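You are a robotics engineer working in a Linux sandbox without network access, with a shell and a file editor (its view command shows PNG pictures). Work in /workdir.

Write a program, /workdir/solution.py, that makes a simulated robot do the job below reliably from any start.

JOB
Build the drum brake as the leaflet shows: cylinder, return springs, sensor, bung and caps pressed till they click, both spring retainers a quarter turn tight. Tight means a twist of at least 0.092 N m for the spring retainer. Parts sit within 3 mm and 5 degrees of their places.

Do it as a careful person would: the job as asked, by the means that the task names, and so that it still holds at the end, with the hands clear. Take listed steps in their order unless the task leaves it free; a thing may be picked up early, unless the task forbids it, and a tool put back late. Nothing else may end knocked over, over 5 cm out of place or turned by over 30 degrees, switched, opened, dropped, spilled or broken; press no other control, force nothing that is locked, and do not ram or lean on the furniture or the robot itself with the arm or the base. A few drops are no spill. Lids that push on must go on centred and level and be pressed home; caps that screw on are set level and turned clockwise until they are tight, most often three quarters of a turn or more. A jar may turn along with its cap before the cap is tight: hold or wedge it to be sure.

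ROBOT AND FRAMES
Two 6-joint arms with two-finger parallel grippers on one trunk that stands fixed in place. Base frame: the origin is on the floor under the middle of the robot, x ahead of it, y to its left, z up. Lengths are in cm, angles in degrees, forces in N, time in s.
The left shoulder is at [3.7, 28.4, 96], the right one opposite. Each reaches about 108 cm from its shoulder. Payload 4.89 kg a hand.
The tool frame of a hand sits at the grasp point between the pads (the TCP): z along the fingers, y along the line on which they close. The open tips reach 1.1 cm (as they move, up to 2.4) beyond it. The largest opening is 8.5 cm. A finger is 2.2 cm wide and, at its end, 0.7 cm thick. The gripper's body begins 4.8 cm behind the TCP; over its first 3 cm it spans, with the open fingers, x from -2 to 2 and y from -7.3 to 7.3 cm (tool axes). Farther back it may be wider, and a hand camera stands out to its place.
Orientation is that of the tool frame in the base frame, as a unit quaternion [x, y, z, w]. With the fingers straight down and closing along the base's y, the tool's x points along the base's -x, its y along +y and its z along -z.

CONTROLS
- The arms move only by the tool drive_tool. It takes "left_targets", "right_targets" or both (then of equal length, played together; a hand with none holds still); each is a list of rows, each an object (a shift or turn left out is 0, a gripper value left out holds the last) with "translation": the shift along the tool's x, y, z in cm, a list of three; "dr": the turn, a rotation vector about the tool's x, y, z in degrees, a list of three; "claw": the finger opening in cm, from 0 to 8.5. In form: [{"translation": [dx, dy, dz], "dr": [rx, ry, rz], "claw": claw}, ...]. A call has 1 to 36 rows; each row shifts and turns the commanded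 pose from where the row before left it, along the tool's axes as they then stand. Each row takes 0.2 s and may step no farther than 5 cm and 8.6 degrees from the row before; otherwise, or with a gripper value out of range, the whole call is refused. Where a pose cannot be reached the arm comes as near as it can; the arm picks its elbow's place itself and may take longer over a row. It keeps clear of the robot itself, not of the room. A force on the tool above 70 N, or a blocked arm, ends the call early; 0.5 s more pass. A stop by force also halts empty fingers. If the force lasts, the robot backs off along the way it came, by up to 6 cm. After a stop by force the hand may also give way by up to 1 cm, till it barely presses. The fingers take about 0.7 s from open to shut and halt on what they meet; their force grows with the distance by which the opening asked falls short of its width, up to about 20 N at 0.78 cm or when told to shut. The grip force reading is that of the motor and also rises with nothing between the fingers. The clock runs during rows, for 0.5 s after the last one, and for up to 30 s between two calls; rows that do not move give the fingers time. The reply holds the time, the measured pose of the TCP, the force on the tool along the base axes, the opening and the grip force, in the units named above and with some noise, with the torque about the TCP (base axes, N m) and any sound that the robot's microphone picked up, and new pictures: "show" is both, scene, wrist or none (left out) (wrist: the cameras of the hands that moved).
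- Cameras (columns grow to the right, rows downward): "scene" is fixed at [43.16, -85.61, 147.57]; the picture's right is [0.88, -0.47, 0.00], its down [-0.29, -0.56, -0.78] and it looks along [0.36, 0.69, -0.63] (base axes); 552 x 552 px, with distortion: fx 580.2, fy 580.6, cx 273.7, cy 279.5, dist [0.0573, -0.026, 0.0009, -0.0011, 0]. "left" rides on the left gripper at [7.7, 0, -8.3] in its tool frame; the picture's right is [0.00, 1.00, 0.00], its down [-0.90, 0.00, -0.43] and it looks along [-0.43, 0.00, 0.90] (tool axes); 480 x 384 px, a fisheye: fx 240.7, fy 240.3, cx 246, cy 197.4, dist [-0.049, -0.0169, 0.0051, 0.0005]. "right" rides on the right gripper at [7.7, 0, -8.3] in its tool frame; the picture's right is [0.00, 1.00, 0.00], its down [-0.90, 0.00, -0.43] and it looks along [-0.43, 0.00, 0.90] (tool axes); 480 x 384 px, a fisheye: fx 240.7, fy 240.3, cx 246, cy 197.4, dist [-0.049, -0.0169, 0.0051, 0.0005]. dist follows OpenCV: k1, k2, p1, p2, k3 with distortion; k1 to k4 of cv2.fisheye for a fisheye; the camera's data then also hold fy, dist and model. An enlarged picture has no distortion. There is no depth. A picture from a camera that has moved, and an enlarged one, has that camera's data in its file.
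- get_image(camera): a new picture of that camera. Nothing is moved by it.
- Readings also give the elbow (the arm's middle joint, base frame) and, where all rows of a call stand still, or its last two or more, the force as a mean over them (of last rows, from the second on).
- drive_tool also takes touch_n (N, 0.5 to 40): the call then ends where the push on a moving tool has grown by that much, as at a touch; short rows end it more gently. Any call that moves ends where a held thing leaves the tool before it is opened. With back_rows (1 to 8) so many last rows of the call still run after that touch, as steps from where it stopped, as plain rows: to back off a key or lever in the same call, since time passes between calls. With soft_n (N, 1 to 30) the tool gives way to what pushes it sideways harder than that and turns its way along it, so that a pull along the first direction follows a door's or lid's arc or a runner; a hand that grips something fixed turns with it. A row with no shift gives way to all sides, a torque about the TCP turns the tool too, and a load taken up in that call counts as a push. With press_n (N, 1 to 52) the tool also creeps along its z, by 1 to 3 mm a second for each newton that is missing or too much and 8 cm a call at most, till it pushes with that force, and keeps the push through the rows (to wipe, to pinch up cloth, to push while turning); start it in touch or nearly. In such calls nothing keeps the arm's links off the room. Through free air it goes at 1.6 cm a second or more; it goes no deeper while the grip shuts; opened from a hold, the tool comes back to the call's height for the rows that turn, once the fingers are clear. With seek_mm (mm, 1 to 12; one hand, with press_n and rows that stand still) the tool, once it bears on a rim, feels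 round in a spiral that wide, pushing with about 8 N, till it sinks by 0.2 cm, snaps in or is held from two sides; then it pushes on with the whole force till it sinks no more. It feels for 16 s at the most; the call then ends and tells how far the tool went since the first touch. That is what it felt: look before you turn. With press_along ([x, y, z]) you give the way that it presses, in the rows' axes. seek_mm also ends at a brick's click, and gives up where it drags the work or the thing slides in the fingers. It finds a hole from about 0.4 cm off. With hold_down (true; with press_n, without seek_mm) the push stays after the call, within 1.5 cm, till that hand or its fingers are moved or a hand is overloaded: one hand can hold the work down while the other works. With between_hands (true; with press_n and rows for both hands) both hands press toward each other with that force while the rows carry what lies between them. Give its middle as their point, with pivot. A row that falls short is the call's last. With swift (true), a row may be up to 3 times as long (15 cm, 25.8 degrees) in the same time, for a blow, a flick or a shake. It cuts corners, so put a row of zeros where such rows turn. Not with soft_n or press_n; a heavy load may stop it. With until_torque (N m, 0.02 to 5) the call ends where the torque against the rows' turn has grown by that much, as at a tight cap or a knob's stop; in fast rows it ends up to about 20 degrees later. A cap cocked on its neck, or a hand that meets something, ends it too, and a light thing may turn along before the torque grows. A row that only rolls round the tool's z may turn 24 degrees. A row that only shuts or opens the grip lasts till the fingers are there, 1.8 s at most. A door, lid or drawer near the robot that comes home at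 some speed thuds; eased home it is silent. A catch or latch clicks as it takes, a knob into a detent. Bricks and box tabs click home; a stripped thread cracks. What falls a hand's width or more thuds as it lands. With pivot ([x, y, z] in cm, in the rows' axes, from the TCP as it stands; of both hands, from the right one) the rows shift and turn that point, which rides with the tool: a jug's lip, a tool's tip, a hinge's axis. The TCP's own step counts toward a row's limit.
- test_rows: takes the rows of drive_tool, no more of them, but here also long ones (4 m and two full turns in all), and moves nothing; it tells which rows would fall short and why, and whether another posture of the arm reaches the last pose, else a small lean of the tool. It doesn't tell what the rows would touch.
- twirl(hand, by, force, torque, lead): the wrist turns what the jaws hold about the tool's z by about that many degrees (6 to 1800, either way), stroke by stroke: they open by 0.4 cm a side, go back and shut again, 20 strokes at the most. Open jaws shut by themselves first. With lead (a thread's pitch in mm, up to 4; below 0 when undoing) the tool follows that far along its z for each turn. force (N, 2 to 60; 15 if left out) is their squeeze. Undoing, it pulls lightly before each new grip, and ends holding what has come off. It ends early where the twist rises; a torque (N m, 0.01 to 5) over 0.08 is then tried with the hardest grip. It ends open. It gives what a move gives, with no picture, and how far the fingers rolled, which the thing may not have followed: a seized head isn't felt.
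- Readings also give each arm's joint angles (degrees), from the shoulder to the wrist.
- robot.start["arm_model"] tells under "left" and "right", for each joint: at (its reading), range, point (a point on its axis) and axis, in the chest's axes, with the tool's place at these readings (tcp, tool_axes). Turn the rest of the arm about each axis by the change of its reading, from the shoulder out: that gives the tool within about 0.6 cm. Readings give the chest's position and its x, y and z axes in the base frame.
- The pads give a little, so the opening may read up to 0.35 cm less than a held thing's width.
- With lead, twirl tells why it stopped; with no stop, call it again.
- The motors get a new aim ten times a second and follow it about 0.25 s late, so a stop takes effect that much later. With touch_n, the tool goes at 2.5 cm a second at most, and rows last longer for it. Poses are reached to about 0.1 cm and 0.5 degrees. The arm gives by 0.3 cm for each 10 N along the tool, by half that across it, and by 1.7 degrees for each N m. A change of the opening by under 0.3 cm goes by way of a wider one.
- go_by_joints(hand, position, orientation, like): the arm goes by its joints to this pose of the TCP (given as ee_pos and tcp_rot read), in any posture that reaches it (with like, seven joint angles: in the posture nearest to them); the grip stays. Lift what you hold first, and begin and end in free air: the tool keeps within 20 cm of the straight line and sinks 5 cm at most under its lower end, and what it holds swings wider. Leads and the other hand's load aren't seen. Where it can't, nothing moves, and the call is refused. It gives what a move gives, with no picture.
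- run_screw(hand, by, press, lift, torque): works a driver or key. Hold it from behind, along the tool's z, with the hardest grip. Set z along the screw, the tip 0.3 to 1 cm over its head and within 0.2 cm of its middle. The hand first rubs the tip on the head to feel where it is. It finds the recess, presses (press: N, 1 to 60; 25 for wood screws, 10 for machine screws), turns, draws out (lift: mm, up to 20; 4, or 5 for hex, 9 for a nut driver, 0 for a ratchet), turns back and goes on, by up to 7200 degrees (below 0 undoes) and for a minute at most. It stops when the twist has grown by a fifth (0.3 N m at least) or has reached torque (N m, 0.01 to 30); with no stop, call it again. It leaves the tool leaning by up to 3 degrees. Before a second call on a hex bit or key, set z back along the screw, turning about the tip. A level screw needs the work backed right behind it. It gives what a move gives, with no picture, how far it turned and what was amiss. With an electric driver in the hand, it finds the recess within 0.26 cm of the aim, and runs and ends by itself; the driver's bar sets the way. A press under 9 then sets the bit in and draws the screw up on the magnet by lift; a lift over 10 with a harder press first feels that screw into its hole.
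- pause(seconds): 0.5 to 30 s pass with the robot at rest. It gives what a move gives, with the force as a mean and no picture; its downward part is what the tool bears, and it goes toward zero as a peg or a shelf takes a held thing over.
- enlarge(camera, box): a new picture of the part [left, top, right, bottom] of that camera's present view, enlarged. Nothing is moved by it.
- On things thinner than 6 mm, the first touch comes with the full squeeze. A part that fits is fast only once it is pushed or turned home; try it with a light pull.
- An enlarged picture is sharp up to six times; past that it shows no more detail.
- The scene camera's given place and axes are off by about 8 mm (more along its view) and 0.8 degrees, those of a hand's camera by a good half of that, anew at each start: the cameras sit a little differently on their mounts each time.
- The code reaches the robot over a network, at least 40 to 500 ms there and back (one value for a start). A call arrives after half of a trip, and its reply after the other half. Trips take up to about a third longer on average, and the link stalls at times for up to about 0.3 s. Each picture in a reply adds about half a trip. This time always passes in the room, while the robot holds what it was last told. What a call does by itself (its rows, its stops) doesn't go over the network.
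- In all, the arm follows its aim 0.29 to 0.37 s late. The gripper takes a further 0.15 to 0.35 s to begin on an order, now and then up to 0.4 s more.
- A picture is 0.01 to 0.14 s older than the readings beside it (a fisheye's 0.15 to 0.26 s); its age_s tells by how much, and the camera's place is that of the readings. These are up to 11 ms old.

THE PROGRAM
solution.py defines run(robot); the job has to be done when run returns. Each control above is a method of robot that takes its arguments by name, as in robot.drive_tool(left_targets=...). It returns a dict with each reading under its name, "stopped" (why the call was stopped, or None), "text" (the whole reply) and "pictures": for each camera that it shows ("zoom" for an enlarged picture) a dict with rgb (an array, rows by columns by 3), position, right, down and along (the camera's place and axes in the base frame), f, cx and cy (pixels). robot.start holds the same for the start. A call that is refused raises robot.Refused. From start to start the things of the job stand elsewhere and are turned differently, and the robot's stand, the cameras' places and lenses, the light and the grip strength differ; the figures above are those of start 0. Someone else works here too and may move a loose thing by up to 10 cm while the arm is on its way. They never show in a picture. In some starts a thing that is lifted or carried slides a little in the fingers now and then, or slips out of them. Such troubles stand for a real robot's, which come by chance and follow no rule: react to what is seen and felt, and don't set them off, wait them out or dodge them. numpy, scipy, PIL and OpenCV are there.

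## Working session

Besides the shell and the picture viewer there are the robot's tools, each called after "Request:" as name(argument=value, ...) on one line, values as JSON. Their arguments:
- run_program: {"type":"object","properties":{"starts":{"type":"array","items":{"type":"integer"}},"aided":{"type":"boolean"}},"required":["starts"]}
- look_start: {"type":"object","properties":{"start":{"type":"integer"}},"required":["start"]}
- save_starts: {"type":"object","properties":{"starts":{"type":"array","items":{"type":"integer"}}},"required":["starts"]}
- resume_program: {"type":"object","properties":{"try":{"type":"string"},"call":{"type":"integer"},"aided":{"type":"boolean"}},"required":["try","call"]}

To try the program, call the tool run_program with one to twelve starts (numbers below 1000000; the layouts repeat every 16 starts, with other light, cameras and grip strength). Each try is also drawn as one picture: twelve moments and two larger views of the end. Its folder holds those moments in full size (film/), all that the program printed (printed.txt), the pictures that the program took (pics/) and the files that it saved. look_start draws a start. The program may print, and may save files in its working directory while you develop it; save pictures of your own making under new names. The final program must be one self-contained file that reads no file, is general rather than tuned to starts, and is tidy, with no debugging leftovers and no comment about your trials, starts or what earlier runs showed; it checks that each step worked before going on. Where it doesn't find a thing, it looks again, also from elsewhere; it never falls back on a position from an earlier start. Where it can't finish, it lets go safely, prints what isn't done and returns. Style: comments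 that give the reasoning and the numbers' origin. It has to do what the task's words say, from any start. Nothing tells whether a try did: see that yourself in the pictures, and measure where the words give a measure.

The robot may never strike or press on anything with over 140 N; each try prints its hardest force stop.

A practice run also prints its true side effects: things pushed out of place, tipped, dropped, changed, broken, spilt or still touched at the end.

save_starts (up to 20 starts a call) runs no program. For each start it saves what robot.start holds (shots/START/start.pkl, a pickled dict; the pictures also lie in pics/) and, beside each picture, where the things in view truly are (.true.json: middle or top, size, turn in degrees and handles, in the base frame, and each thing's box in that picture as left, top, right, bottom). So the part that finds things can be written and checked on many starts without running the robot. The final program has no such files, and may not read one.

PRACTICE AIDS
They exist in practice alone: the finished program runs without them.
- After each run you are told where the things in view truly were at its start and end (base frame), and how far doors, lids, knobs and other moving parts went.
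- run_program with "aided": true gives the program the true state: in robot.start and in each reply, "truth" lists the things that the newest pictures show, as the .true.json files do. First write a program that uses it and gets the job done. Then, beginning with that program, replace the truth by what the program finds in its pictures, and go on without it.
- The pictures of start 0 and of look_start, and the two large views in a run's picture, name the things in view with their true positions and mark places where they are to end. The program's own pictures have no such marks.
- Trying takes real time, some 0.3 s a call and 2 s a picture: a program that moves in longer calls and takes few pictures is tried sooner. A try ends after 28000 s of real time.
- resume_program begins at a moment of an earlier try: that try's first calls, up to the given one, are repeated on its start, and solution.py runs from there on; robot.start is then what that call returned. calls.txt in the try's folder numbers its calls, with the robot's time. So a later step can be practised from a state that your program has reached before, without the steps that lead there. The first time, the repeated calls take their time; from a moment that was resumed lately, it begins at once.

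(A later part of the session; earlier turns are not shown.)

```bash
cd /workdir; ls; wc -l src/*.py; cat solution.py; cat dv; cat lg; cat sm
```

```text
dev
dv
lg
pics
runs
shots
sm
solution.py
src
start0
   141 src/a_base.py
   255 src/b_solids.py
   154 src/c_shapes.py
   131 src/c_toparts.py
   215 src/d_vision.py
   246 src/e_arm.py
    86 src/f_calibration.py
   100 src/g_search.py
   135 src/h_bench.py
   220 src/i_plans.py
   142 src/j_eyes.py
   350 src/k_work.py
  2175 total
RESUME=('024_start46',623);STOP='none'
exec(open('/workdir/dev/hook.py').read())
exec(open('/workdir/dev/t_build.py').read())
exec(open('/workdir/dev/t_x.py').read())
#!/bin/bash
cd /workdir/dev; (echo "from dv import *"; cat) > /workdir/dev/_tmp_$$.py; python /workdir/dev/_tmp_$$.py "$@"; rm -f /workdir/dev/_tmp_$$.py
#!/bin/bash
cd /workdir; date; cat $(ls -d runs/*|tail -1)/log.txt
#!/bin/bash
cd /workdir; for d in runs/$1*; do echo "--- $d"; awk '/^== /{h=$0} !/^  (pre|insp|step|slid|check|follow|twist|steady)|^   |^== [^E]|## [0-9]* [0-9.]* snap (None|.*force on the tool ch)/{ if(h!="" && $0!~/END/){print h;h=""} print}' $d/log.txt | sed 's/stopped in row//; s/; the commanded pose.*//; s/array//g; s/  */ /g' | cut -c1-${2:-200} | tail -n +2; done
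```

```bash
cd /workdir; cat src/a_base.py src/b_solids.py src/c_shapes.py
```

```text
"""Builds the drum brake of the leaflet with two arms and their hand cameras.

Lengths are in cm, angles in degrees, forces in N. Shapes and seats were measured in enlarged
pictures of the parts; where anything lies is found anew at every start, by fitting these
shapes to the edges in the pictures.
"""
import contextlib
import functools
import itertools
import operator

import cv2
import numpy as np
from scipy import ndimage
from scipy.optimize import least_squares, linprog
from scipy.spatial.distance import cdist
from scipy.spatial.transform import Rotation

X, Y, Z = np.eye(3)


class Trouble(Exception):
    """A step did not work out; the message says what was seen or felt."""


def first(choices, otherwise):
    for choice in choices:
        return choice
    raise Trouble(otherwise)


# ---------------------------------------------------------------------------- geometry

def norm(v):
    return np.linalg.norm(v, axis=-1)


def dot(a, b):
    return (a * b).sum(-1)


def unit(v):
    v = np.asarray(v, float)
    return v / np.maximum(norm(v), 1e-12)[..., None]


def turn(axis, degrees):
    return cv2.Rodrigues(unit(axis) * np.radians(degrees))[0]


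def rotvec(R):
    return Rotation.from_matrix(R).as_rotvec(degrees=True)


def from_rotvec(v):
    return turn(v, norm(v))


def angle(a, b):
    return np.degrees(np.arccos(np.clip(dot(unit(a), unit(b)), -1, 1)))


def heading(v):
    return np.degrees(np.arctan2(v[..., 1], v[..., 0]))


def bearing(degrees):
    """Level unit vectors with these headings."""
    a = np.radians(degrees)
    return np.stack([np.cos(a), np.sin(a), np.zeros_like(a)], -1)


def swing(a, b):
    """The least rotation that takes direction a to direction b."""
    axis = np.cross(a, b)
    if norm(axis) < 1e-9:
        axis = np.cross(a, X if abs(unit(a)[0]) < 0.9 else Y)
    return turn(axis, angle(a, b))


def frame(y, z):
    """Right-handed axes with this z, and y as near to the given one as can be."""
    x = unit(np.cross(y, z))
    return np.stack(np.broadcast_arrays(x, np.cross(unit(z), x), unit(z)), -1)


def cheapest(costs):
    """The indices of the finite costs, one array for each axis, the lowest cost first."""
    return np.unravel_index(np.argsort(costs, None, kind='stable')[:np.isfinite(costs).sum()], np.shape(costs))


class Pose:
    """A rigid motion, or a stack of them: call it on points, chain it with @."""

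    def __init__(self, p=(0, 0, 0), R=np.eye(3)):
        self.p, self.R = np.array(p, float), np.array(R, float)

    def __call__(self, points):
        points = np.asarray(points)
        return points @ self.R.swapaxes(-1, -2) + (self.p[..., None, :] if points.ndim > 1 else self.p)

    def __matmul__(self, other):
        return Pose(self(other.p), self.R @ other.R)

    def __getitem__(self, index):
        return Pose(self.p[index], self.R[index])

    def batches(self):
        """A long stack, a few poses at a time, to spare the memory."""
        return (self[i:i + 100] for i in range(0, len(self.p), 100))

    @property
    def z(self):
        return self.R[..., 2]

    @property
    def inv(self):
        back = self.R.swapaxes(-1, -2)
        return Pose(-dot(back, self.p[..., None, :]), back)

    def shifted(self, by):
        return Pose(self.p + by, self.R)

    def advanced(self, length):
        return self.shifted(length * self.z)

    def turned(self, R, about):
        return Pose(R @ (self.p - about) + about, R @ self.R)

    def toward(self, other, share):
        return Pose(self.p + share * (other.p - self.p),
                    self.R @ from_rotvec(share * rotvec(self.R.T @ other.R)))

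    def gap(self, other):
        """Distance and angle to another pose."""
        return norm(other.p - self.p), norm(rotvec(self.R.T @ other.R))


def stacked(poses):
    """One flat stack out of poses, or of stacks of them."""
    return Pose(np.vstack([pose.p for pose in poses]), np.vstack([pose.R.reshape(-1, 3, 3) for pose in poses]))


# ---------------------------------------------------------------------------- solids

FAR = 1.2    # distances to a solid are known up to here; no clearance that is asked for is larger
CELL = 0.02  # raster of the distance maps


def stations(a, b, step):
    """Evenly spread points on the line from a to b, about a step apart."""
    n = max(1, round(norm(b - a) / step))
    return a + (np.arange(n)[:, None] + 0.5) / n * (b - a)


def edge_rows(points, tangent, normal_a, normal_b):
    """Edge samples as rows of place, direction and the normals of the two faces that meet."""
    return np.stack(np.broadcast_arrays(points, tangent, normal_a, normal_b), -2).reshape(-1, 4, 3)


class Outline:
    """Signed distance to closed loops in a plane; a loop inside another is a hole."""

    def __init__(self, loops):
        self.low = np.vstack(loops).min(0) - FAR
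        size = np.ceil((np.vstack(loops).max(0) + FAR - self.low) / CELL).astype(int) + 2
        mask = np.zeros(size[::-1], np.uint8)
        cv2.fillPoly(mask, [np.round((loop - self.low) / CELL).astype(np.int32) for loop in loops], 1)
        inside, outside = (cv2.distanceTransform(m, cv2.DIST_L2, 5) for m in (mask, 1 - mask))
        # hundredths of a cm fit a byte
        self.map = np.clip((outside - inside + mask) * CELL * 100, -120, 120).astype(np.int8)

    def __call__(self, u, v):
        rows, columns = self.map.shape
        i = np.clip((v - self.low[1]) / CELL + 0.5, 0, rows - 1).astype(int)
        j = np.clip((u - self.low[0]) / CELL + 0.5, 0, columns - 1).astype(int)
        return self.map[i, j] / 100


class Turned:
    """A solid of revolution; its profile of (radius, height) runs out, up and back in."""

    def __init__(self, profile, at=(0, 0, 0), axis=Z):
        self.profile = np.array(profile, float)
        self.pose = Pose(at, swing(Z, axis))
        r, z = self.profile.T
        self.low, self.high = np.array([-r.max(), -r.max(), z.min()]), np.array([r.max(), r.max(), z.max()])

    def outline(self):
        r, z = self.profile.T
        return Outline([np.c_[np.where(r > 0, r, -FAR), z]])  # the axis is no surface

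    def distance(self, p):
        return self.outline(np.hypot(p[:, 0], p[:, 1]), p[:, 2])

    def edges(self, step):
        corners, following = self.profile, np.roll(self.profile, -1, 0)
        runs = unit(following - corners)
        normals = np.c_[runs[:, 1], -runs[:, 0]]

        def spun(rz, degrees):
            return rz[..., :1] * bearing(degrees) + rz[..., 1:] * Z

        for i, (a, b) in enumerate(zip(corners, following)):
            if a[0] > 0:
                around = np.linspace(0, 360, max(6, round(2 * np.pi * a[0] / step)), endpoint=False)
                yield edge_rows(spun(a, around), bearing(around + 90),
                                spun(normals[i - 1], around), spun(normals[i], around))
            if max(a[0], b[0]) > 0 and abs(runs[i, 1]) > 0.05:
                half = min(15.0, 4 / np.sqrt(max(a[0], b[0])))  # facets within 0.03 mm of round
                around = np.arange(0, 360, 2 * half)
                yield edge_rows(spun(stations(a, b, step)[:, None], around), spun(runs[i], around),
                                spun(normals[i], around - half), spun(normals[i], around + half))


class Slab:
    """A flat solid: an anticlockwise outline with round holes (x, y, radius), between two heights."""

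    def __init__(self, loop, bottom, top, holes=(), pose=Pose()):
        self.loops = [np.array(loop, float)] + [arc((x, y), r, 360, 0)[:-1] for x, y, r in holes]
        self.pose = pose
        self.low, self.high = np.r_[self.loops[0].min(0), bottom], np.r_[self.loops[0].max(0), top]

    def outline(self):
        return Outline(self.loops)

    def distance(self, p):
        across = self.outline(p[:, 0], p[:, 1])
        along = np.maximum(self.low[2] - p[:, 2], p[:, 2] - self.high[2])
        return np.where((across > 0) & (along > 0), np.hypot(across, along), np.maximum(across, along))

    def edges(self, step):
        bottom, top = self.low[2] * Z, self.high[2] * Z
        for loop in self.loops:
            corners = np.c_[loop, np.zeros(len(loop))]
            following = np.roll(corners, -1, 0)
            runs = unit(following - corners)
            normals = np.cross(runs, Z)
            for i, (a, b) in enumerate(zip(corners, following)):
                yield edge_rows(stations(a, b, step) + bottom, runs[i], normals[i], -Z)
                yield edge_rows(stations(a, b, step) + top, runs[i], normals[i], Z)
                yield edge_rows(stations(a + bottom, a + top, step), Z, normals[i - 1], normals[i])


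class Box(Slab):
    """A block given by its three spans."""

    def __init__(self, xs, ys, zs, pose=Pose()):
        (x0, x1), (y0, y1) = sorted(xs), sorted(ys)
        super().__init__([(x0, y0), (x1, y0), (x1, y1), (x0, y1)], *sorted(zs), pose=pose)

    def distance(self, p):
        out = np.maximum(self.low - p, p - self.high)
        return norm(np.maximum(out, 0)) + np.minimum(out.max(1), 0)


def arc(centre, radius, first, last):
    step = min(22.0, 10 / np.sqrt(radius))
    degrees = np.linspace(first, last, int(abs(last - first) / step) + 2)
    return centre + radius * bearing(degrees)[:, :2]


def strip(path, half):
    """Outline of a bar with round ends along a path."""
    def one_side(points):
        runs = unit(np.diff(points, axis=0))
        right = np.c_[runs[:, 1], -runs[:, 0]]
        bends = [p + half * (a + b) / (1 + a @ b) for p, a, b in zip(points[1:], right, right[1:])]
        return bends + list(arc(points[-1], half, heading(right[-1]), heading(right[-1]) + 180))

    path = np.array(path, float)
    return one_side(path) + one_side(path[::-1])


def rod(a, b, radius):
    length = norm(np.subtract(b, a))
    return Turned([(0, 0), (radius, 0), (radius, length), (0, length)], a, np.subtract(b, a))


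def peg(x, y, bottom, top, radius):
    """An upright pin with a blunt point."""
    return Turned([(0, bottom), (radius, bottom), (radius, top - 0.25), (0.4 * radius, top), (0, top)], (x, y, 0))


def ring(x, y, bottom, top, inner, outer):
    return Turned([(inner, bottom), (outer, bottom), (outer, top), (inner, top)], (x, y, 0))


def band(inner, outer, first, last):
    """Outline of a piece of a ring."""
    return np.vstack([arc((0, 0), outer, first, last), arc((0, 0), inner, last, first)])


def lattice(*axes):
    return np.stack(np.meshgrid(*axes, indexing='ij'), -1).reshape(-1, len(axes))


def surface(solids, step):
    """Points all over the faces of these solids, at most a step apart."""
    found = []
    for solid in solids:
        xs, ys, zs = (np.linspace(a, b, int((b - a) / step) + 2) for a, b in zip(solid.low, solid.high))
        for z in zs:
            layer = lattice(xs, ys, [z])
            depth = -solid.distance(layer)
            found.append(solid.pose(layer[(depth > -0.03) & (depth < 0.09)]).astype(np.float32))
    return np.vstack(found)


class Body:
    """A rigid union of solids."""

    def __init__(self, solids, step=0.1):
        self.solids, self.step = solids, step
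        corners = np.array([s.pose(list(itertools.product(*zip(s.low, s.high)))) for s in solids])
        self.lows, self.highs = corners.min(1), corners.max(1)
        self.low, self.high = self.lows.min(0), self.highs.max(0)
        self.centre = (self.low + self.high) / 2

    def distance(self, points, reach=FAR):
        """Signed distance of points, cut off at reach."""
        flat = points.reshape(-1, 3)
        result = np.full(len(flat), reach)
        if len(flat):
            columns = np.ascontiguousarray(flat.T)
            close = ((self.lows - reach < columns.max(1)) & (self.highs + reach > columns.min(1))).all(1)
            for i in np.flatnonzero(close):
                near = np.flatnonzero(((columns > self.lows[i, :, None] - reach)
                                       & (columns < self.highs[i, :, None] + reach)).all(0))
                solid = self.solids[i]
                local = (flat[near] - solid.pose.p) @ solid.pose.R
                result[near] = np.minimum(result[near], solid.distance(local))
        return result.reshape(points.shape[:-1])

    def edges(self):
        rows = []
        for solid in self.solids:
            local = np.vstack(list(solid.edges(self.step))) @ solid.pose.R.T
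            local[:, 0] += solid.pose.p
            rows.append(local)
        rows = np.vstack(rows)
        return rows[self.distance(rows[:, 0], 0.0) > -0.03].astype(np.float32)

    def skin(self):
        """Points all over the edges and the round faces, about 2 mm apart."""
        points = self.edges[:, 0].astype(float)
        return points[np.unique(np.round(points / max(0.2, self.step)), axis=0, return_index=True)[1]]

    def shell(self):
        return surface(self.solids, 0.1)

    def core(self):
        """Points spread evenly through the inside."""
        points = np.random.default_rng(0).uniform(self.low, self.high, (40000, 3))
        return points[self.distance(points, 0.0) < -0.03][:4000]

    def radius(self):
        return norm(self.skin - self.centre).max()

    def hides(self, points, eye, length):
        """Which points this body covers, as seen from eye; the steps are finer than any sheet is thick."""
        steps = np.r_[0.06, 0.14, np.arange(0.25, length, 0.17)]
        rays = points[:, None] + steps[:, None] * unit(eye - points)[:, None]
        return self.distance(rays, 0.0).min(1) < -0.01

    def visible_edges(self, eye, most):
        """Places, directions and weights of the edges seen from eye; creases show less than outlines."""
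        place, direction, a, b = self.edges.transpose(1, 0, 2)
        sight = eye - place
        front_a, front_b = (np.einsum('ij,ij->i', n, sight) > 0 for n in (a, b))
        bend = 1 - np.einsum('ij,ij->i', a, b)
        weight = np.where(front_a != front_b, 1.0, front_a * (bend > 0.2) * np.clip(bend, 0.3, 0.7))
        keep = thinned(np.flatnonzero(weight), 2 * most)
        lifted = place[keep] + 0.03 * unit(a[keep] + b[keep])
        keep = thinned(keep[~self.hides(lifted, eye, min(2 * self.radius, 7))], most)
        return place[keep].astype(float), direction[keep].astype(float), weight[keep]

    @functools.lru_cache(maxsize=None)
    def sketch(self, way):
        """Places and directions of a fixed number of edge points, as seen from far off this way."""
        place, direction, weight = self.visible_edges(self.centre + 40 * unit(way), 250)
        total = np.cumsum(weight * norm(np.cross(direction, unit(way))))
        pick = np.searchsorted(total, (np.arange(60) + 0.5) / 60 * total[-1])
        return np.array([place[pick], direction[pick]])


def thinned(items, most):
    """At most so many of the items; golden-ratio steps keep clear of any period in their order."""
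    return items[(np.arange(len(items)) * 0.618034) % 1 * len(items) < most]


# ---------------------------------------------------------------------------- the brake

# The brake's frame is that of the leaflet's top view: its origin is in the middle of the backing
# plate's face, x points to the blue shoe and y to the cylinder. Places on the shoes are those of
# the blue one; the silver one is its mirror image.
SLOT, BOSS, BUNG_HOLE, CABLE_POST = (0, 8.8), (-4.6, -1.4), (0, -4.2), (3.6, -4.6)
HOLD_PIN, STRUT_PIN, PIVOT_PIN = (9.2, -0.8), (7.2, 3.0), (8.4, 4.8)
RED_HOLE, GREEN_HOLE = (6.1, 5.6), (5.2, -6.6)
PLATE_RADIUS, HUB_TOP = 12.5, 0.15
PADS, WEB = 0.3, 2.27    # heights of the pads that bear the shoes, and of a seated shoe's web
BENCH, TRAY = -3.0, -2.0  # the plate stands on a pedestal
BENCH_FRONT, BENCH_HALF = -22.5, 65


def mirrored(place, side):
    return side * place[0], place[1]


def sided(loop, side):
    """An outline on the blue side (1) or its mirror image (-1), still anticlockwise."""
    return (np.array(loop) * (side, 1))[::side]


def plate_body():
    slot = Slab(arc((0, 0), 12.15, 0, 360)[:-1], -0.4, 0, [(*BUNG_HOLE, 0.67)])
    slot.loops.append(np.array([(-1.25, -0.63), (-1.25, 0.63), (1.25, 0.63), (1.25, -0.63)]) + SLOT)
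    cable = [(-3.9, -5.0, 0.3), (-2.2, -5.9, 0.55), (0, -6.2, 0.7), (1.9, -5.8, 0.8), (3.3, -4.9, 0.8)]
    return Body([
        slot, ring(0, 0, -0.4, 0.6, 12.15, PLATE_RADIUS - 0.04), rod((0, 0, 0), (0, 0, HUB_TOP), 1.2),
        *[ring(x, y, 0, 0.22, 0.27, 0.53) for x in (-1.7, 1.7) for y in (-1.7, 1.7)],
        *[Slab(sided(band(10.17, 11.5, -80, 66), side), 0, PADS) for side in (1, -1)],
        *[peg(*mirrored(HOLD_PIN, side), 0, 5.2, 0.2) for side in (1, -1)],
        ring(*BOSS, 0, 1.15, 0.475, 0.98), Box((-1.2, 1.2), (-10.4, -8.4), (0, 2.85)),
        rod((*CABLE_POST, 0), (*CABLE_POST, WEB), 0.6), peg(*CABLE_POST, WEB, 3.52, 0.24),
        *[rod(a, b, 0.3) for a, b in zip(cable, cable[1:])]], step=0.2)


def trays_body():
    """The two trays that are screwed down beside the plate, with their rests and sockets."""
    rests = [(-40.5, 10.8, 0.4, 0.7, 1.12), (-34.5, 10.8, 0.4, 0.7, 1.12), (-41.8, 5, 0.4, 0.7, 1.12),
             (-33.2, 5, 0.4, 0.7, 1.12), (-44.1, -1, 0.6, 0.8, 1.55), (-30.9, -1, 0.6, 0.8, 1.55),
             (-41, -6.05, 1.7, 0.24, 0.8), (-41, -7.95, 1.7, 0.24, 0.8), (37, 5.4, 0.5, 0.8, 0.85),
             (-44, -13, 0.2, 0.62, 0.95), (-31, -13, 0.2, 0.62, 0.95)]
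    for x in (-41.5, -33.5):
        rests += [(x, -11.8, 0.92, 0.2, 1.8), (x, -14.2, 0.92, 0.2, 1.8), (x, -13, 0.92, 1, 0.7)]
    solids = [Box((x - a, x + a), (y - b, y + b), (TRAY, TRAY + h)) for x, y, a, b, h in rests]
    solids += [ring(-32.7, -7, TRAY, TRAY + 1.5, 0.49, 0.78), ring(41.3, 11.2, TRAY, TRAY + 0.82, 0.68, 0.98)]
    for left, right in ((-45.95, -29.05), (29.05, 43.95)):
        solids.append(Box((left, right), (-16.5, 14.35), (BENCH, TRAY)))
        solids += [ring(x, y, TRAY, TRAY + 0.1, 0.15, 0.3) for x in (left + 0.65, right - 0.65) for y in (-15.9, 13.7)]
    return Body(solids, step=0.2)


def shoe_body(side):
    def ends(radius):  # the web is cut off straight, at the anchor and at the piston
        return -np.degrees(np.arccos(1.25 / radius)), np.degrees(np.arccos(4.5 / radius))

    web = np.vstack([arc((0, 0), 10.75, *ends(10.75)), arc((0, 0), 6.8, *ends(6.8)[::-1])])
    holes = [(*mirrored(at, side), r) for at, r in ((HOLD_PIN, 0.26), (RED_HOLE, 0.3), (GREEN_HOLE, 0.3))]
    top = WEB - PADS
    return Body([Slab(sided(web, side), top - 0.34, top, holes),
                 Slab(sided(band(10.75, 10.98, -78, 62.8), side), 0, 3.56),
                 Slab(sided(band(10.98, 11.4, -66, 52), side), 0.04, 3.53),
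                 peg(*mirrored(STRUT_PIN, side), top, 2.82 if side > 0 else 3.55, 0.23),
                 peg(*mirrored(PIVOT_PIN, side), top, 3.88, 0.28)], step=0.15)


def cylinder_body():
    barrel = [(0.97, -2.5), (1.05, -2.6), (1.35, -2.6), (1.35, 2.6), (1.05, 2.6), (0.97, 2.5)]
    return Body([Turned(barrel, (0, 0, 2.9), X), rod((-0.6, 0, 2.9), (0.6, 0, 2.9), 1.35),
                 Box((-1.7, 1.7), (-1, 1), (0.68, 1.8)), Box((-1.2, 1.2), (-0.58, 0.58), (0, 0.75))])


def spring_body(coil, hook):
    solids = [rod((-coil, 0, 0), (coil, 0, 0), 0.51)]
    for s in (1, -1):
        solids += [rod((s * (coil + 0.45), 0, 0), (s * (hook - 0.1), 0, 0), 0.1),
                   rod((s * hook, 0, -0.1), (s * hook, 0, -1.37), 0.1)]
    return Body(solids)


def strut_body():
    eye = [(5.4, 0.69), (5.4, -0.69), *arc((STRUT_PIN[0], 0), 0.69, -90, 90)]
    return Body([rod((-5.4, 0, 0), (5.4, 0, 0), 0.49), rod((-3.8, 0, 0), (-3.4, 0, 0), 1.0),
                 *[Slab(sided(eye, s), -0.15, 0.15, [(s * STRUT_PIN[0], 0, 0.34)]) for s in (1, -1)]])


def lever_body():
    ends = CABLE_POST, PIVOT_PIN
    return Body([Slab(strip([CABLE_POST, (6.83, 1.1), PIVOT_PIN], 0.71), 0.87, 1.22, [(*at, 0.38) for at in ends]),
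                 *[ring(*at, 0, 0.87, 0.38, 0.8) for at in ends]])


def pawl_body():
    pivot, second = mirrored(PIVOT_PIN, -1), mirrored(STRUT_PIN, -1)
    return Body([Slab(strip([second, pivot], 0.75), 0.88, 1.16, [(*second, 0.32), (*pivot, 0.345)]),
                 Slab(strip([(-6.62, 2.56), (-5.32, 1.46), (-3.55, 1.5)], 0.415), 0.88, 1.16),
                 ring(*pivot, 0, 0.88, 0.345, 0.8)])


PISTON_PROFILE = [(0, -1.9), (0.81, -1.9), (0.95, -1.76), (0.95, -1.5), (0.96, -1.5), (0.96, -1.2), (0.95, -1.2),
                  (0.95, 0.11), (1.3, 0.11), (1.3, 0.52), (1.2, 0.62), (1.3, 0.72), (1.3, 1.15), (1.095, 1.31),
                  (0.655, 1.31), (0.655, 1.75), (0.5, 1.9), (0, 1.9)]
BUNG_PROFILE = [(0, 0), (0.53, 0), (0.65, 0.12), (0.65, 0.69), (1, 0.69), (1, 0.94), (0.78, 1.1), (0.65, 1.1),
                (0.65, 2.2), (0.55, 2.3), (0, 2.3)]
SENSOR_PROFILE = [(0, 0), (0.335, 0), (0.445, 0.11), (0.445, 1.42), (0.79, 1.42), (0.79, 3.05), (0.67, 3.17),
                  (0.59, 3.17), (0.59, 4), (0.41, 4), (0.41, 3.17), (0, 3.17)]
HOLD_DOWN_PROFILE = [(0.26, 0), (0.73, 0), (0.73, 0.15), (0.69, 0.15), (0.69, 2.05), (0.73, 2.05), (0.73, 2.2),
                     (0.26, 2.2)]
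RETAINER_PROFILE = [(0.25, 0), (0.976, 0), (0.976, 0.9), (0.79, 0.9), (0.69, 0.53), (0.25, 0.53)]
CAP_PROFILE = [(0.3, 0), (0.745, 0), (0.745, 0.91), (0.635, 1), (0, 1), (0, 0.7), (0.3, 0.7)]

PLATE, TRAYS = plate_body(), trays_body()
BRAKE_TOP = Body([rod(5.4 * Z, 5.45 * Z, PLATE_RADIUS)])
# The leaflet's stand, from the middle of its lower edge: a tent 42 cm wide whose face leans back by
# 30 degrees. The body is a centimetre larger, as its printed frame may be taken for its edge.
LEAFLET_HALF, LEAFLET_SLOPE = 21, turn(X, 60)
LEAFLET = Body([Box((-22, 22), (-1, 31), (0.9, 1), Pose(R=LEAFLET_SLOPE)), Box((-22, 22), (14, 21), (27, 27.1))], step=0.5)


# ---------------------------------------------------------------------------- the hand

PAD_HALF = 1.1


def tip_reach(opening):
    """How far the tips stand out beyond the TCP: the fingers swing on links of 5.7 cm."""
    return 2.4 - 5.715 + np.sqrt(5.715 ** 2 - (opening / 2 - 0.6) ** 2)


class Hand:
    """The gripper at some opening, in the tool's frame."""

    def __init__(self, opening):
        tip, half = tip_reach(opening), opening / 2

        def pair(wide, outer, first, last, inner=0.0):
            return [Box((-wide, wide), (s * (half + inner), s * (half + outer)), (tip - last, tip - first)) for s in (1, -1)]

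        fingers = pair(PAD_HALF, 0.7, 0, 3.8) + pair(0.72, 1.2, 0.62, 1, 0.7) + pair(0.72, 1.33, 1, 3.9, 0.7)
        rest = pair(1.5, 2.9, 3.9, 6.5) + [
            Box((-2, 2), (-half - 4, half + 4), (-5.5, tip - 6.3)), Box((-2, 2), (-7.3, 7.3), (-9.5, -5.5)),
            Box((-5.5, 4), (-4, 4), (-14, -8.3)), Box((4, 10), (-1.5, 1.5), (-11.5, -8.3))]
        self.whole = Body(fingers + rest)
        self.body = Body(fingers + rest[:-2])  # what may stand in a camera's way
        self.fingers, self.rest = surface(fingers, 0.38), surface(rest, 1.2)
        self.corners = surface(fingers, 9)


@functools.lru_cache(maxsize=None)
def hand_at(opening):
    return Hand(opening)
```

```bash
cd /workdir; cat src/c_toparts.py src/d_vision.py
```

```text
# ---------------------------------------------------------------------------- the parts

class Grip:
    """Two opposite faces of a part, width apart across the closing way, that the pads meet along the line from a to b."""

    def __init__(self, a, b, closing, width, cost=0.0):
        self.a, self.b, self.closing = np.array(a, float), np.array(b, float), unit(closing)
        self.width, self.cost = width, cost


class Kind:
    """A kind of part. It goes into a seat against its own z, and is guided over the last depth cm.

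    ups are the directions, in its own frame, that can point up when it lies on a level.
    """

    def __init__(self, name, body, seats, depth, grips, ups, flip=None, tint=None, clicks=False):
        self.name, self.body, self.seats, self.depth, self.grips = name, body, seats, depth, grips
        self.rests, self.tint, self.clicks = [swing(up, Z) for up in ups], tint, clicks
        self.round = len(body.solids) == 1
        self.bar = body.high[0] > 5 * body.high[1]
        # the turns that leave the part looking the same
        spins = [Pose(R=turn(Z, a)) for a in range(0, 360, 15 if self.round else 360)]
        self.turns = spins + ([] if flip is None else [s @ Pose().turned(turn(flip, 180), body.centre) for s in spins])

    def balance(self):
        middle = self.body.core.mean(0)
        return middle * Z if self.round else middle

    def lying(self, rest):
        """The pose of the part on the level z = 0, with its middle over the origin."""
        return Pose(-np.r_[(rest @ self.body.centre)[:2], (self.body.skin @ rest[2]).min()], rest)

    def oddness(self, pose):
        """What is taken off a score where the part would not lie the usual way up. Round bars lie anyhow."""
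        tilt = angle(np.array([same.R for same in self.turns]) @ self.rests[0][2], pose.R[2]).min()
        return 0.0 if self.bar else np.interp(tilt, (8, 25), (0, 0.1))

    def like(self, pose, other):
        """Of the poses that look like this one, the nearest to the other."""
        best = min((pose @ t for t in self.turns), key=lambda same: same.gap(other)[1])
        return Pose(best.p, swing(other.z, best.z) @ other.R) if self.round else best

    def offset(self, pose, other):
        """How far a part's middle is from where the other pose has it, and by how much it is turned."""
        return norm(pose(self.body.centre) - other(self.body.centre)), self.like(pose, other).gap(other)[1]

    def alike(self, pose, other, length, degrees):
        return norm(pose(self.body.centre) - other(self.body.centre)) < length and self.offset(pose, other)[1] < degrees


def turned_kind(name, profile, seats, depth, bands, ups, **more):
    grips = [Grip((0, 0, low), (0, 0, high), Y, 2 * radius, *cost) for low, high, radius, *cost in bands]
    return Kind(name, Body([Turned(profile)]), seats, depth, grips, ups, **more)


def round_grips(first, last, radius, height=0.0):
    """Grips from all sides of a round bar along x."""
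    return [Grip((first, 0, height), (last, 0, height), turn(X, roll) @ Y, 2 * radius) for roll in range(0, 180, 15)]


def flat_grips(a, b, width):
    """Grips on a strip of the pawl or the lever: by its edges, the same for one that lies on its back, by its faces."""
    a, b = np.array([(*a, 1.03), (*b, 1.03)])
    across = np.cross(Z, b - a)
    return [Grip(a, b, across, width), Grip(a - 0.24 * Z, b - 0.24 * Z, across, width, cost=4), Grip(a, b, Z, 0.32)]


def boss_grips(*places):
    """Grips from all sides of the bosses of a pawl or a lever that lies on its back."""
    return [Grip((*at, 0.05), (*at, 0.85), way, 1.6, cost=1) for at in places for way in bearing(np.arange(0, 180, 45))]


def shoe_grips(side):
    """From the web's inner edge across to the lining; or, where that edge is covered, on the rim alone."""
    grips = []
    for degrees in range(-58, 47, 4):
        out = bearing(degrees) * (side, 1, 1)
        grips += [Grip(9.05 * out + 1.2 * Z, 9.05 * out + 2.4 * Z, out, 4.7),
                  Grip(11.05 * out + 2.3 * Z, 11.05 * out + 3.5 * Z, out, 0.7, cost=3)]
    return grips


def both_sides(place, height):
    return [Pose((*mirrored(place, side), height)) for side in (-1, 1)]


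def rolls(*degrees):
    return [turn(X, roll) @ Z for roll in degrees]


def shoe_kind(name, side, tint):
    return Kind(name, shoe_body(side), [Pose(PADS * Z)], 3.3, shoe_grips(side), [Z, -Z], tint=tint)


def spring_kind(tint, coil, hole):
    return Kind(f'{tint} return spring', spring_body(coil, hole[0]), [Pose((0, hole[1], WEB + 0.55))], 0.82,
                round_grips(-coil, coil, 0.52), rolls(80, 40, 130, 180), flip=Z, tint=tint, clicks=True)


CYLINDER = Kind('wheel cylinder', cylinder_body(), [Pose((*SLOT, -0.7))], 0.7,
                round_grips(-2.6, 2.6, 1.35, 2.9) + [Grip((0, -1.2, 2.9), (0, 1.2, 2.9), X, 5.2, cost=1)],
                [Z, (0, 0.99, 0.16), X], flip=Z, clicks=True)
PISTON = turned_kind('piston', PISTON_PROFILE, [Pose((2.5 * s, SLOT[1], 2.18), turn(Y, 90 * s)) for s in (-1, 1)], 2.0,
                     [(0.11, 1.15, 1.3)], [(0.98, 0, 0.18), Z, -Z], tint='black')
BUNG = turned_kind('bung', BUNG_PROFILE, [Pose((*BUNG_HOLE, -0.69))], 0.69, [(1.1, 2.2, 0.65), (0.1, 0.69, 0.65, 2)],
                   [Z, (0.96, 0, -0.27), (0.85, 0, 0.52), -Z], clicks=True)
SENSOR = turned_kind('sensor', SENSOR_PROFILE, [Pose((*BOSS, 1.15 - 1.42))], 1.42, [(1.45, 3.05, 0.79)],
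                     [Z, X, -Z], tint='orange', clicks=True)
SHOES = shoe_kind('blue shoe', 1, 'blue'), shoe_kind('silver shoe', -1, None)
STRUT = Kind('strut', strut_body(), [Pose((0, STRUT_PIN[1], WEB + 0.15))], 1.58, round_grips(-3.3, 5.4, 0.49),
             [up - 0.05 * X for up in rolls(0, 45, -45, 90)], flip=X, tint='yellow')
RED_SPRING, GREEN_SPRING = spring_kind('red', 4.8, RED_HOLE), spring_kind('green', 3.47, GREEN_HOLE)
HOLD_DOWN = turned_kind('hold-down spring', HOLD_DOWN_PROFILE, both_sides(HOLD_PIN, WEB), 2.93, [(0, 2.2, 0.72)],
                        [Z, X], flip=X, tint='yellow')
RETAINER = turned_kind('spring retainer', RETAINER_PROFILE, both_sides(HOLD_PIN, WEB + 2.25), 0.68, [(0, 0.9, 0.97)],
                       [Z, X, -Z])
PAWL = Kind('pawl', pawl_body(), [Pose(WEB * Z)], 1.91,
            flat_grips((-7.2, 3.0), (-8.4, 4.8), 1.55) + flat_grips((-5.32, 1.46), (-3.55, 1.5), 0.83) + boss_grips((-8.4, 4.8)),
            [(-0.09, 0.16, 0.98), (-0.62, -0.79, 0), (0.82, 0.57, 0), -Z], tint='yellow')
LEVER = Kind('lever', lever_body(), [Pose(WEB * Z)], 1.91,
             flat_grips(CABLE_POST, (6.83, 1.1), 1.42) + flat_grips((6.83, 1.1), PIVOT_PIN, 1.42) + boss_grips(CABLE_POST, PIVOT_PIN),
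             [Z, (0.86, -0.44, -0.26), (-0.87, 0.44, 0.22), -Z])
CAP = turned_kind('pivot cap', CAP_PROFILE, both_sides(PIVOT_PIN, WEB + 1.28), 0.64, [(0, 0.91, 0.745)],
                  [Z, X, -Z], clicks=True)

# In the leaflet's order.
KINDS = [CYLINDER, PISTON, BUNG, SENSOR, *SHOES, STRUT, RED_SPRING, GREEN_SPRING, HOLD_DOWN, RETAINER, PAWL, LEVER, CAP]


# ---------------------------------------------------------------------------- pictures

class View:
    """A picture with the pose of its camera."""

    def __init__(self, picture, eye):
        self.rgb, self.eye = picture.get('rgb'), eye
        self.f = np.array([picture['f'], picture.get('fy', picture['f'])])
        self.c = np.array([picture['cx'], picture['cy']])
        self.fisheye = picture['dist'] if picture.get('model') == 'fisheye' else None
        self.tool = None   # the pose of the hand that took it
        self.cast = None   # the chroma of the bench's beige as this camera shows it
        self.screens = []  # (body, pose) of the hands, which may stand in the line of sight

    def project(self, points):
        local = (np.asarray(points) - self.eye.p) @ self.eye.R
        if self.fisheye is None:
            return local[..., :2] / np.maximum(local[..., 2:], 0.1) * self.f + self.c
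        off = np.maximum(norm(local[..., :2]), 1e-9)
        theta = np.arctan2(off, local[..., 2])
        bent = theta * np.polyval([*self.fisheye[::-1], 1], theta ** 2)
        return local[..., :2] * (bent / off)[..., None] * self.f + self.c

    def ray(self, pixels):
        flat = (np.asarray(pixels) - self.c) / self.f
        return unit(np.concatenate([flat, np.ones_like(flat[..., :1])], -1) @ self.eye.R.T)

    def on_level(self, pixels, height):
        ray = self.ray(pixels)
        return self.eye.p + ray * (height - self.eye.p[2]) / ray[..., 2:]

    def shows(self, points, border=3):
        pixels = self.project(points)
        return ((pixels > border) & (pixels < np.array(self.rgb.shape[1::-1]) - 1 - border)).all(-1)

    def pixel_size(self, point):
        return (point - self.eye.p) @ self.eye.R[:, 2] / self.f[0]

    def sample(self, image, points):
        """Values of an image of this view at a two-dimensional array of points."""
        return cv2.remap(image, self.project(points).astype(np.float32), None, cv2.INTER_LINEAR)

    def field(self):
        return edge_field(self.rgb)

    def tints(self):
        """For each pixel, the place of its colour in TINTS. The bounds lie halfway between the parts' colours."""
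        rgb = cv2.GaussianBlur(self.rgb, (0, 0), 0.8)
        red, yellow = np.moveaxis(chroma(rgb) - self.cast, -1, 0)
        glaring = rgb[..., 0] > 235
        return np.select([red - yellow > 0.5, red > 0.33, (red < -0.3) & (yellow > 0), red + yellow < -0.38,
                          yellow > 0.29 - 0.25 * glaring, rgb.max(2) < 0.42 * np.percentile(rgb[::9, ::9], 80)],
                         range(1, len(TINTS))).astype(np.uint8)

    def tint_match(self, kind, pose):
        """From 0 to 1, how well the colours within the outline suit this kind; for a stack of poses too."""
        pixels = self.project(pose(kind.body.core[:60])).round().astype(int)
        seen = self.tints[np.clip(pixels[..., 1], 0, len(self.tints) - 1), np.clip(pixels[..., 0], 0, len(self.tints) - 1)]
        plain = (seen == 0) | (seen >= TINTS.index('yellow'))  # bare steel mirrors a yellow wall or a dark hand
        own = seen == TINTS.index(kind.tint) if kind.tint else plain
        return np.minimum(own.mean(-1) / (0.2 if kind.round and kind.tint else 0.6), 1) * (own | plain).mean(-1)

    def explained(self, kind, pose):
        """The share of the picture's edges within a part's outline that its shape, or its coil, accounts for."""
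        body = kind.body
        pixel = self.pixel_size(pose(body.centre))
        inside, edges = (self.project(pose(p)).round().astype(int)
                         for p in (body.core, body.visible_edges(pose.inv(self.eye.p), 1000)[0]))
        low, high = np.clip([edges.min(0), edges.max(0) + 1], 0, len(self.rgb))
        if (high - low).min() < 5:
            return 1.0

        def within(pixels, length):
            blank = np.ones((high - low)[::-1], np.uint8)
            blank[tuple((pixels[((pixels >= low) & (pixels < high)).all(1)] - low).T[::-1])] = 0
            return cv2.distanceTransform(blank, cv2.DIST_L2, 3) < length

        window = np.s_[low[1]:high[1], low[0]:high[0]]
        strength = np.clip(norm(self.field[window]) - 1.5, 0, 4) * within(inside, 0.1 / pixel)
        known = within(edges, max(0.09 / pixel, 1.6))
        if kind.tint:
            known |= within(np.argwhere(self.tints[window].T == TINTS.index(kind.tint)) + low, max(0.09 / pixel, 1.6))
        faint = 1.5 / pixel
        return (strength[known].sum() + faint) / (strength.sum() + faint)


TINTS = [None, 'red', 'orange', 'green', 'blue', 'yellow', 'black']


def chroma(rgb):
    """Red over green and green over blue, as logarithms."""
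    return -np.diff(np.log(rgb + np.float32(10)))


def edge_field(rgb, shown=..., blur=1.1):
    """Colour edges as vectors at twice the gradient's angle; a length of 1 is a just clear edge.

    The logarithm makes the contrast independent of the exposure. Most of any picture is plain,
    so the median gradient tells its grain.
    """
    image = cv2.GaussianBlur(np.log(rgb.astype(np.float32) + 30), (0, 0), blur)
    gx, gy = cv2.Scharr(image, -1, 1, 0, scale=1 / 32), cv2.Scharr(image, -1, 0, 1, scale=1 / 32)
    third = np.full((1, 3), 1 / 3, np.float32)
    a, b = cv2.transform(gx * gx - gy * gy, third), cv2.transform(2 * gx * gy, third)
    slope = np.sqrt(cv2.magnitude(a, b)) + 1e-9
    clear = max(0.008, 4 * float(np.median(slope[shown][::7])))
    return cv2.merge([a, b]) / (slope * clear)[..., None]


def variants(kind, pose):
    """Poses that a fit would not find its way to from this one: slid, rolled, tipped, or turned end for end."""
    tipped = [turn(way, degrees) for degrees in (20, 45) for way in bearing(np.arange(0, 360, 60) + degrees)]
    if kind.bar:
        return ([pose @ Pose(R=turn(X, roll)) for roll in range(0, 360, 20)] + [pose @ Pose(R=turn(Z, 180))]
                + [pose @ Pose(along * X) for along in (-1.2, -0.6, 0.6, 1.2)])
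    if kind in SHOES:
        return [pose @ Pose(R=turn(Z, degrees)) for degrees in (0, -4, 4, -8, 8, -12, 12, -16, 16)]
    if kind.round:
        tipped += [turn(X, 180) @ R for R in [np.eye(3), *tipped[6:]]]
    else:
        tipped = [turn(kind.grips[0].b - kind.grips[0].a, roll) for roll in (-45, -20, 20, 45)] + tipped[:6]
    return [pose] + [pose @ Pose().turned(R, kind.body.centre) for R in tipped]


class Probes:
    """Short search lines across a body's edges in one view, with the picture edges they cross."""

    def __init__(self, body, pose, view, reach, screens, most):
        eye = view.eye.p
        place, direction, weight = body.visible_edges(pose.inv(eye), most)
        points, direction = pose(place), direction @ pose.R.T
        across = np.cross(direction, unit(points - eye))
        self.wanted = weight @ norm(across)
        keep = view.shows(points) & (norm(across) > 0.25)
        for other, where in [*screens, *view.screens]:
            keep[keep] = ~other.hides(where.inv(points[keep]), where.inv(eye), 9)
        self.place, self.start = place[keep], points[keep]
        self.weight, self.across = (weight * norm(across))[keep], unit(across[keep])
        self.pixel = view.pixel_size(pose(body.centre))
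        count = int(np.clip(reach / self.pixel, 4, 30))
        shifts = np.linspace(-reach, reach, 2 * count + 1)
        self.shift = np.tile(shifts[1:-1], (len(self.start), 1))
        self.strength = np.zeros_like(self.shift)
        if not keep.any():
            return
        run = unit(view.project(self.start + 0.01 * direction[keep]) - view.project(self.start))
        doubled = np.c_[run[:, 1] ** 2 - run[:, 0] ** 2, -2 * run[:, 0] * run[:, 1]]
        field = view.sample(view.field, self.start[:, None] + shifts[:, None] * self.across[:, None])
        size = norm(field) + 1e-6
        profile = size * np.maximum(np.einsum('ijk,ik->ij', field, doubled) / size, 0) ** 3
        before, here, after = profile[:, :-2], profile[:, 1:-1], profile[:, 2:]
        peak = (here > before) & (here >= after)
        self.shift += peak * (after - before) / np.maximum(2 * here - before - after, 1e-6) * reach / count / 2
        self.strength = peak * here

    def match(self, pose, spread):
        """For each line: how far off the picture's edge is, how much that counts, and how well it is met."""
        spread = max(spread, 1.1 * self.pixel)
        off = self.shift - np.einsum('ij,ij->i', pose(self.place) - self.start, self.across)[:, None]
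        near = np.exp(-0.5 * (off / spread) ** 2)
        clear = self.strength ** 2 / (1 + self.strength ** 2)
        pull = near * clear * np.sqrt(np.minimum(self.strength, 9))  # of two edges, prefer the stronger
        total = pull.sum(1)
        return (pull * off).sum(1) / (total + 1e-9), self.weight * total / (total + 0.25), (near * clear).max(1)


class Fit:
    """The pose near a guess at which a body's edges lie best on those of the views.

    score is the share of the expected edges that the pictures show, weakest the same for the
    worst view, seen the share that nothing hides. belief is (pose, axes, give): a pose that is
    known beforehand, to within so many cm and degrees along and about these axes.
    """

    def __init__(self, body, pose, views, reaches=(0.4, 0.15, 0.08), screens=(), belief=None, most=200):
        for reach in reaches:
            self.probes = [Probes(body, pose, view, reach, screens, most) for view in views]
            for spread in np.geomspace(reach / 2, reach / 6, 5):
                pose = self.improved(body, pose, spread, belief)
        self.pose, self.centre = pose, body.centre
        met = np.array([p.match(pose, 0.03)[2] @ p.weight for p in self.probes])
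        weight = np.array([p.weight.sum() for p in self.probes])
        self.score = met.sum() / (weight.sum() + 1)
        self.weakest = ((met + 3 * self.score) / (weight + 3)).min()
        self.seen = weight.sum() / sum(p.wanted for p in self.probes)

    def misfit(self, pose):
        """Six numbers whose squares add up to how much worse the edges would lie at that pose."""
        off = np.r_[pose(self.centre) - self.pose(self.centre), np.radians(rotvec(pose.R @ self.pose.R.T))]
        return off @ np.linalg.cholesky(self.normal)

    def improved(self, body, pose, spread, belief):
        """One Gauss-Newton step; a little damping stills what the views leave open."""
        centre = pose(body.centre)
        normal = np.diag([0.1] * 3 + [0.02] * 3)
        target = np.zeros(6)
        for probes in self.probes:
            off, weight, _ = probes.match(pose, spread)
            rows = np.c_[probes.across, np.cross(pose(probes.place) - centre, probes.across)]
            normal += rows.T @ (rows * weight[:, None])
            target += rows.T @ (off * weight)
        self.normal = normal.copy()
        if belief:
            known, axes, give = belief
            # edge errors go together along an edge, so one sample counts as good to only 1 mm
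            rows = np.kron(np.eye(2), axes.T) * (0.1 / np.r_[give[:3], np.radians(give[3:])])[:, None]
            off = np.r_[known(body.centre) - centre, np.radians(rotvec(known.R @ pose.R.T))]
            normal += rows.T @ rows
            target += rows.T @ rows @ off
        step = np.linalg.solve(normal, target)
        return pose.turned(from_rotvec(np.degrees(step[3:])), centre).shifted(step[:3])
```

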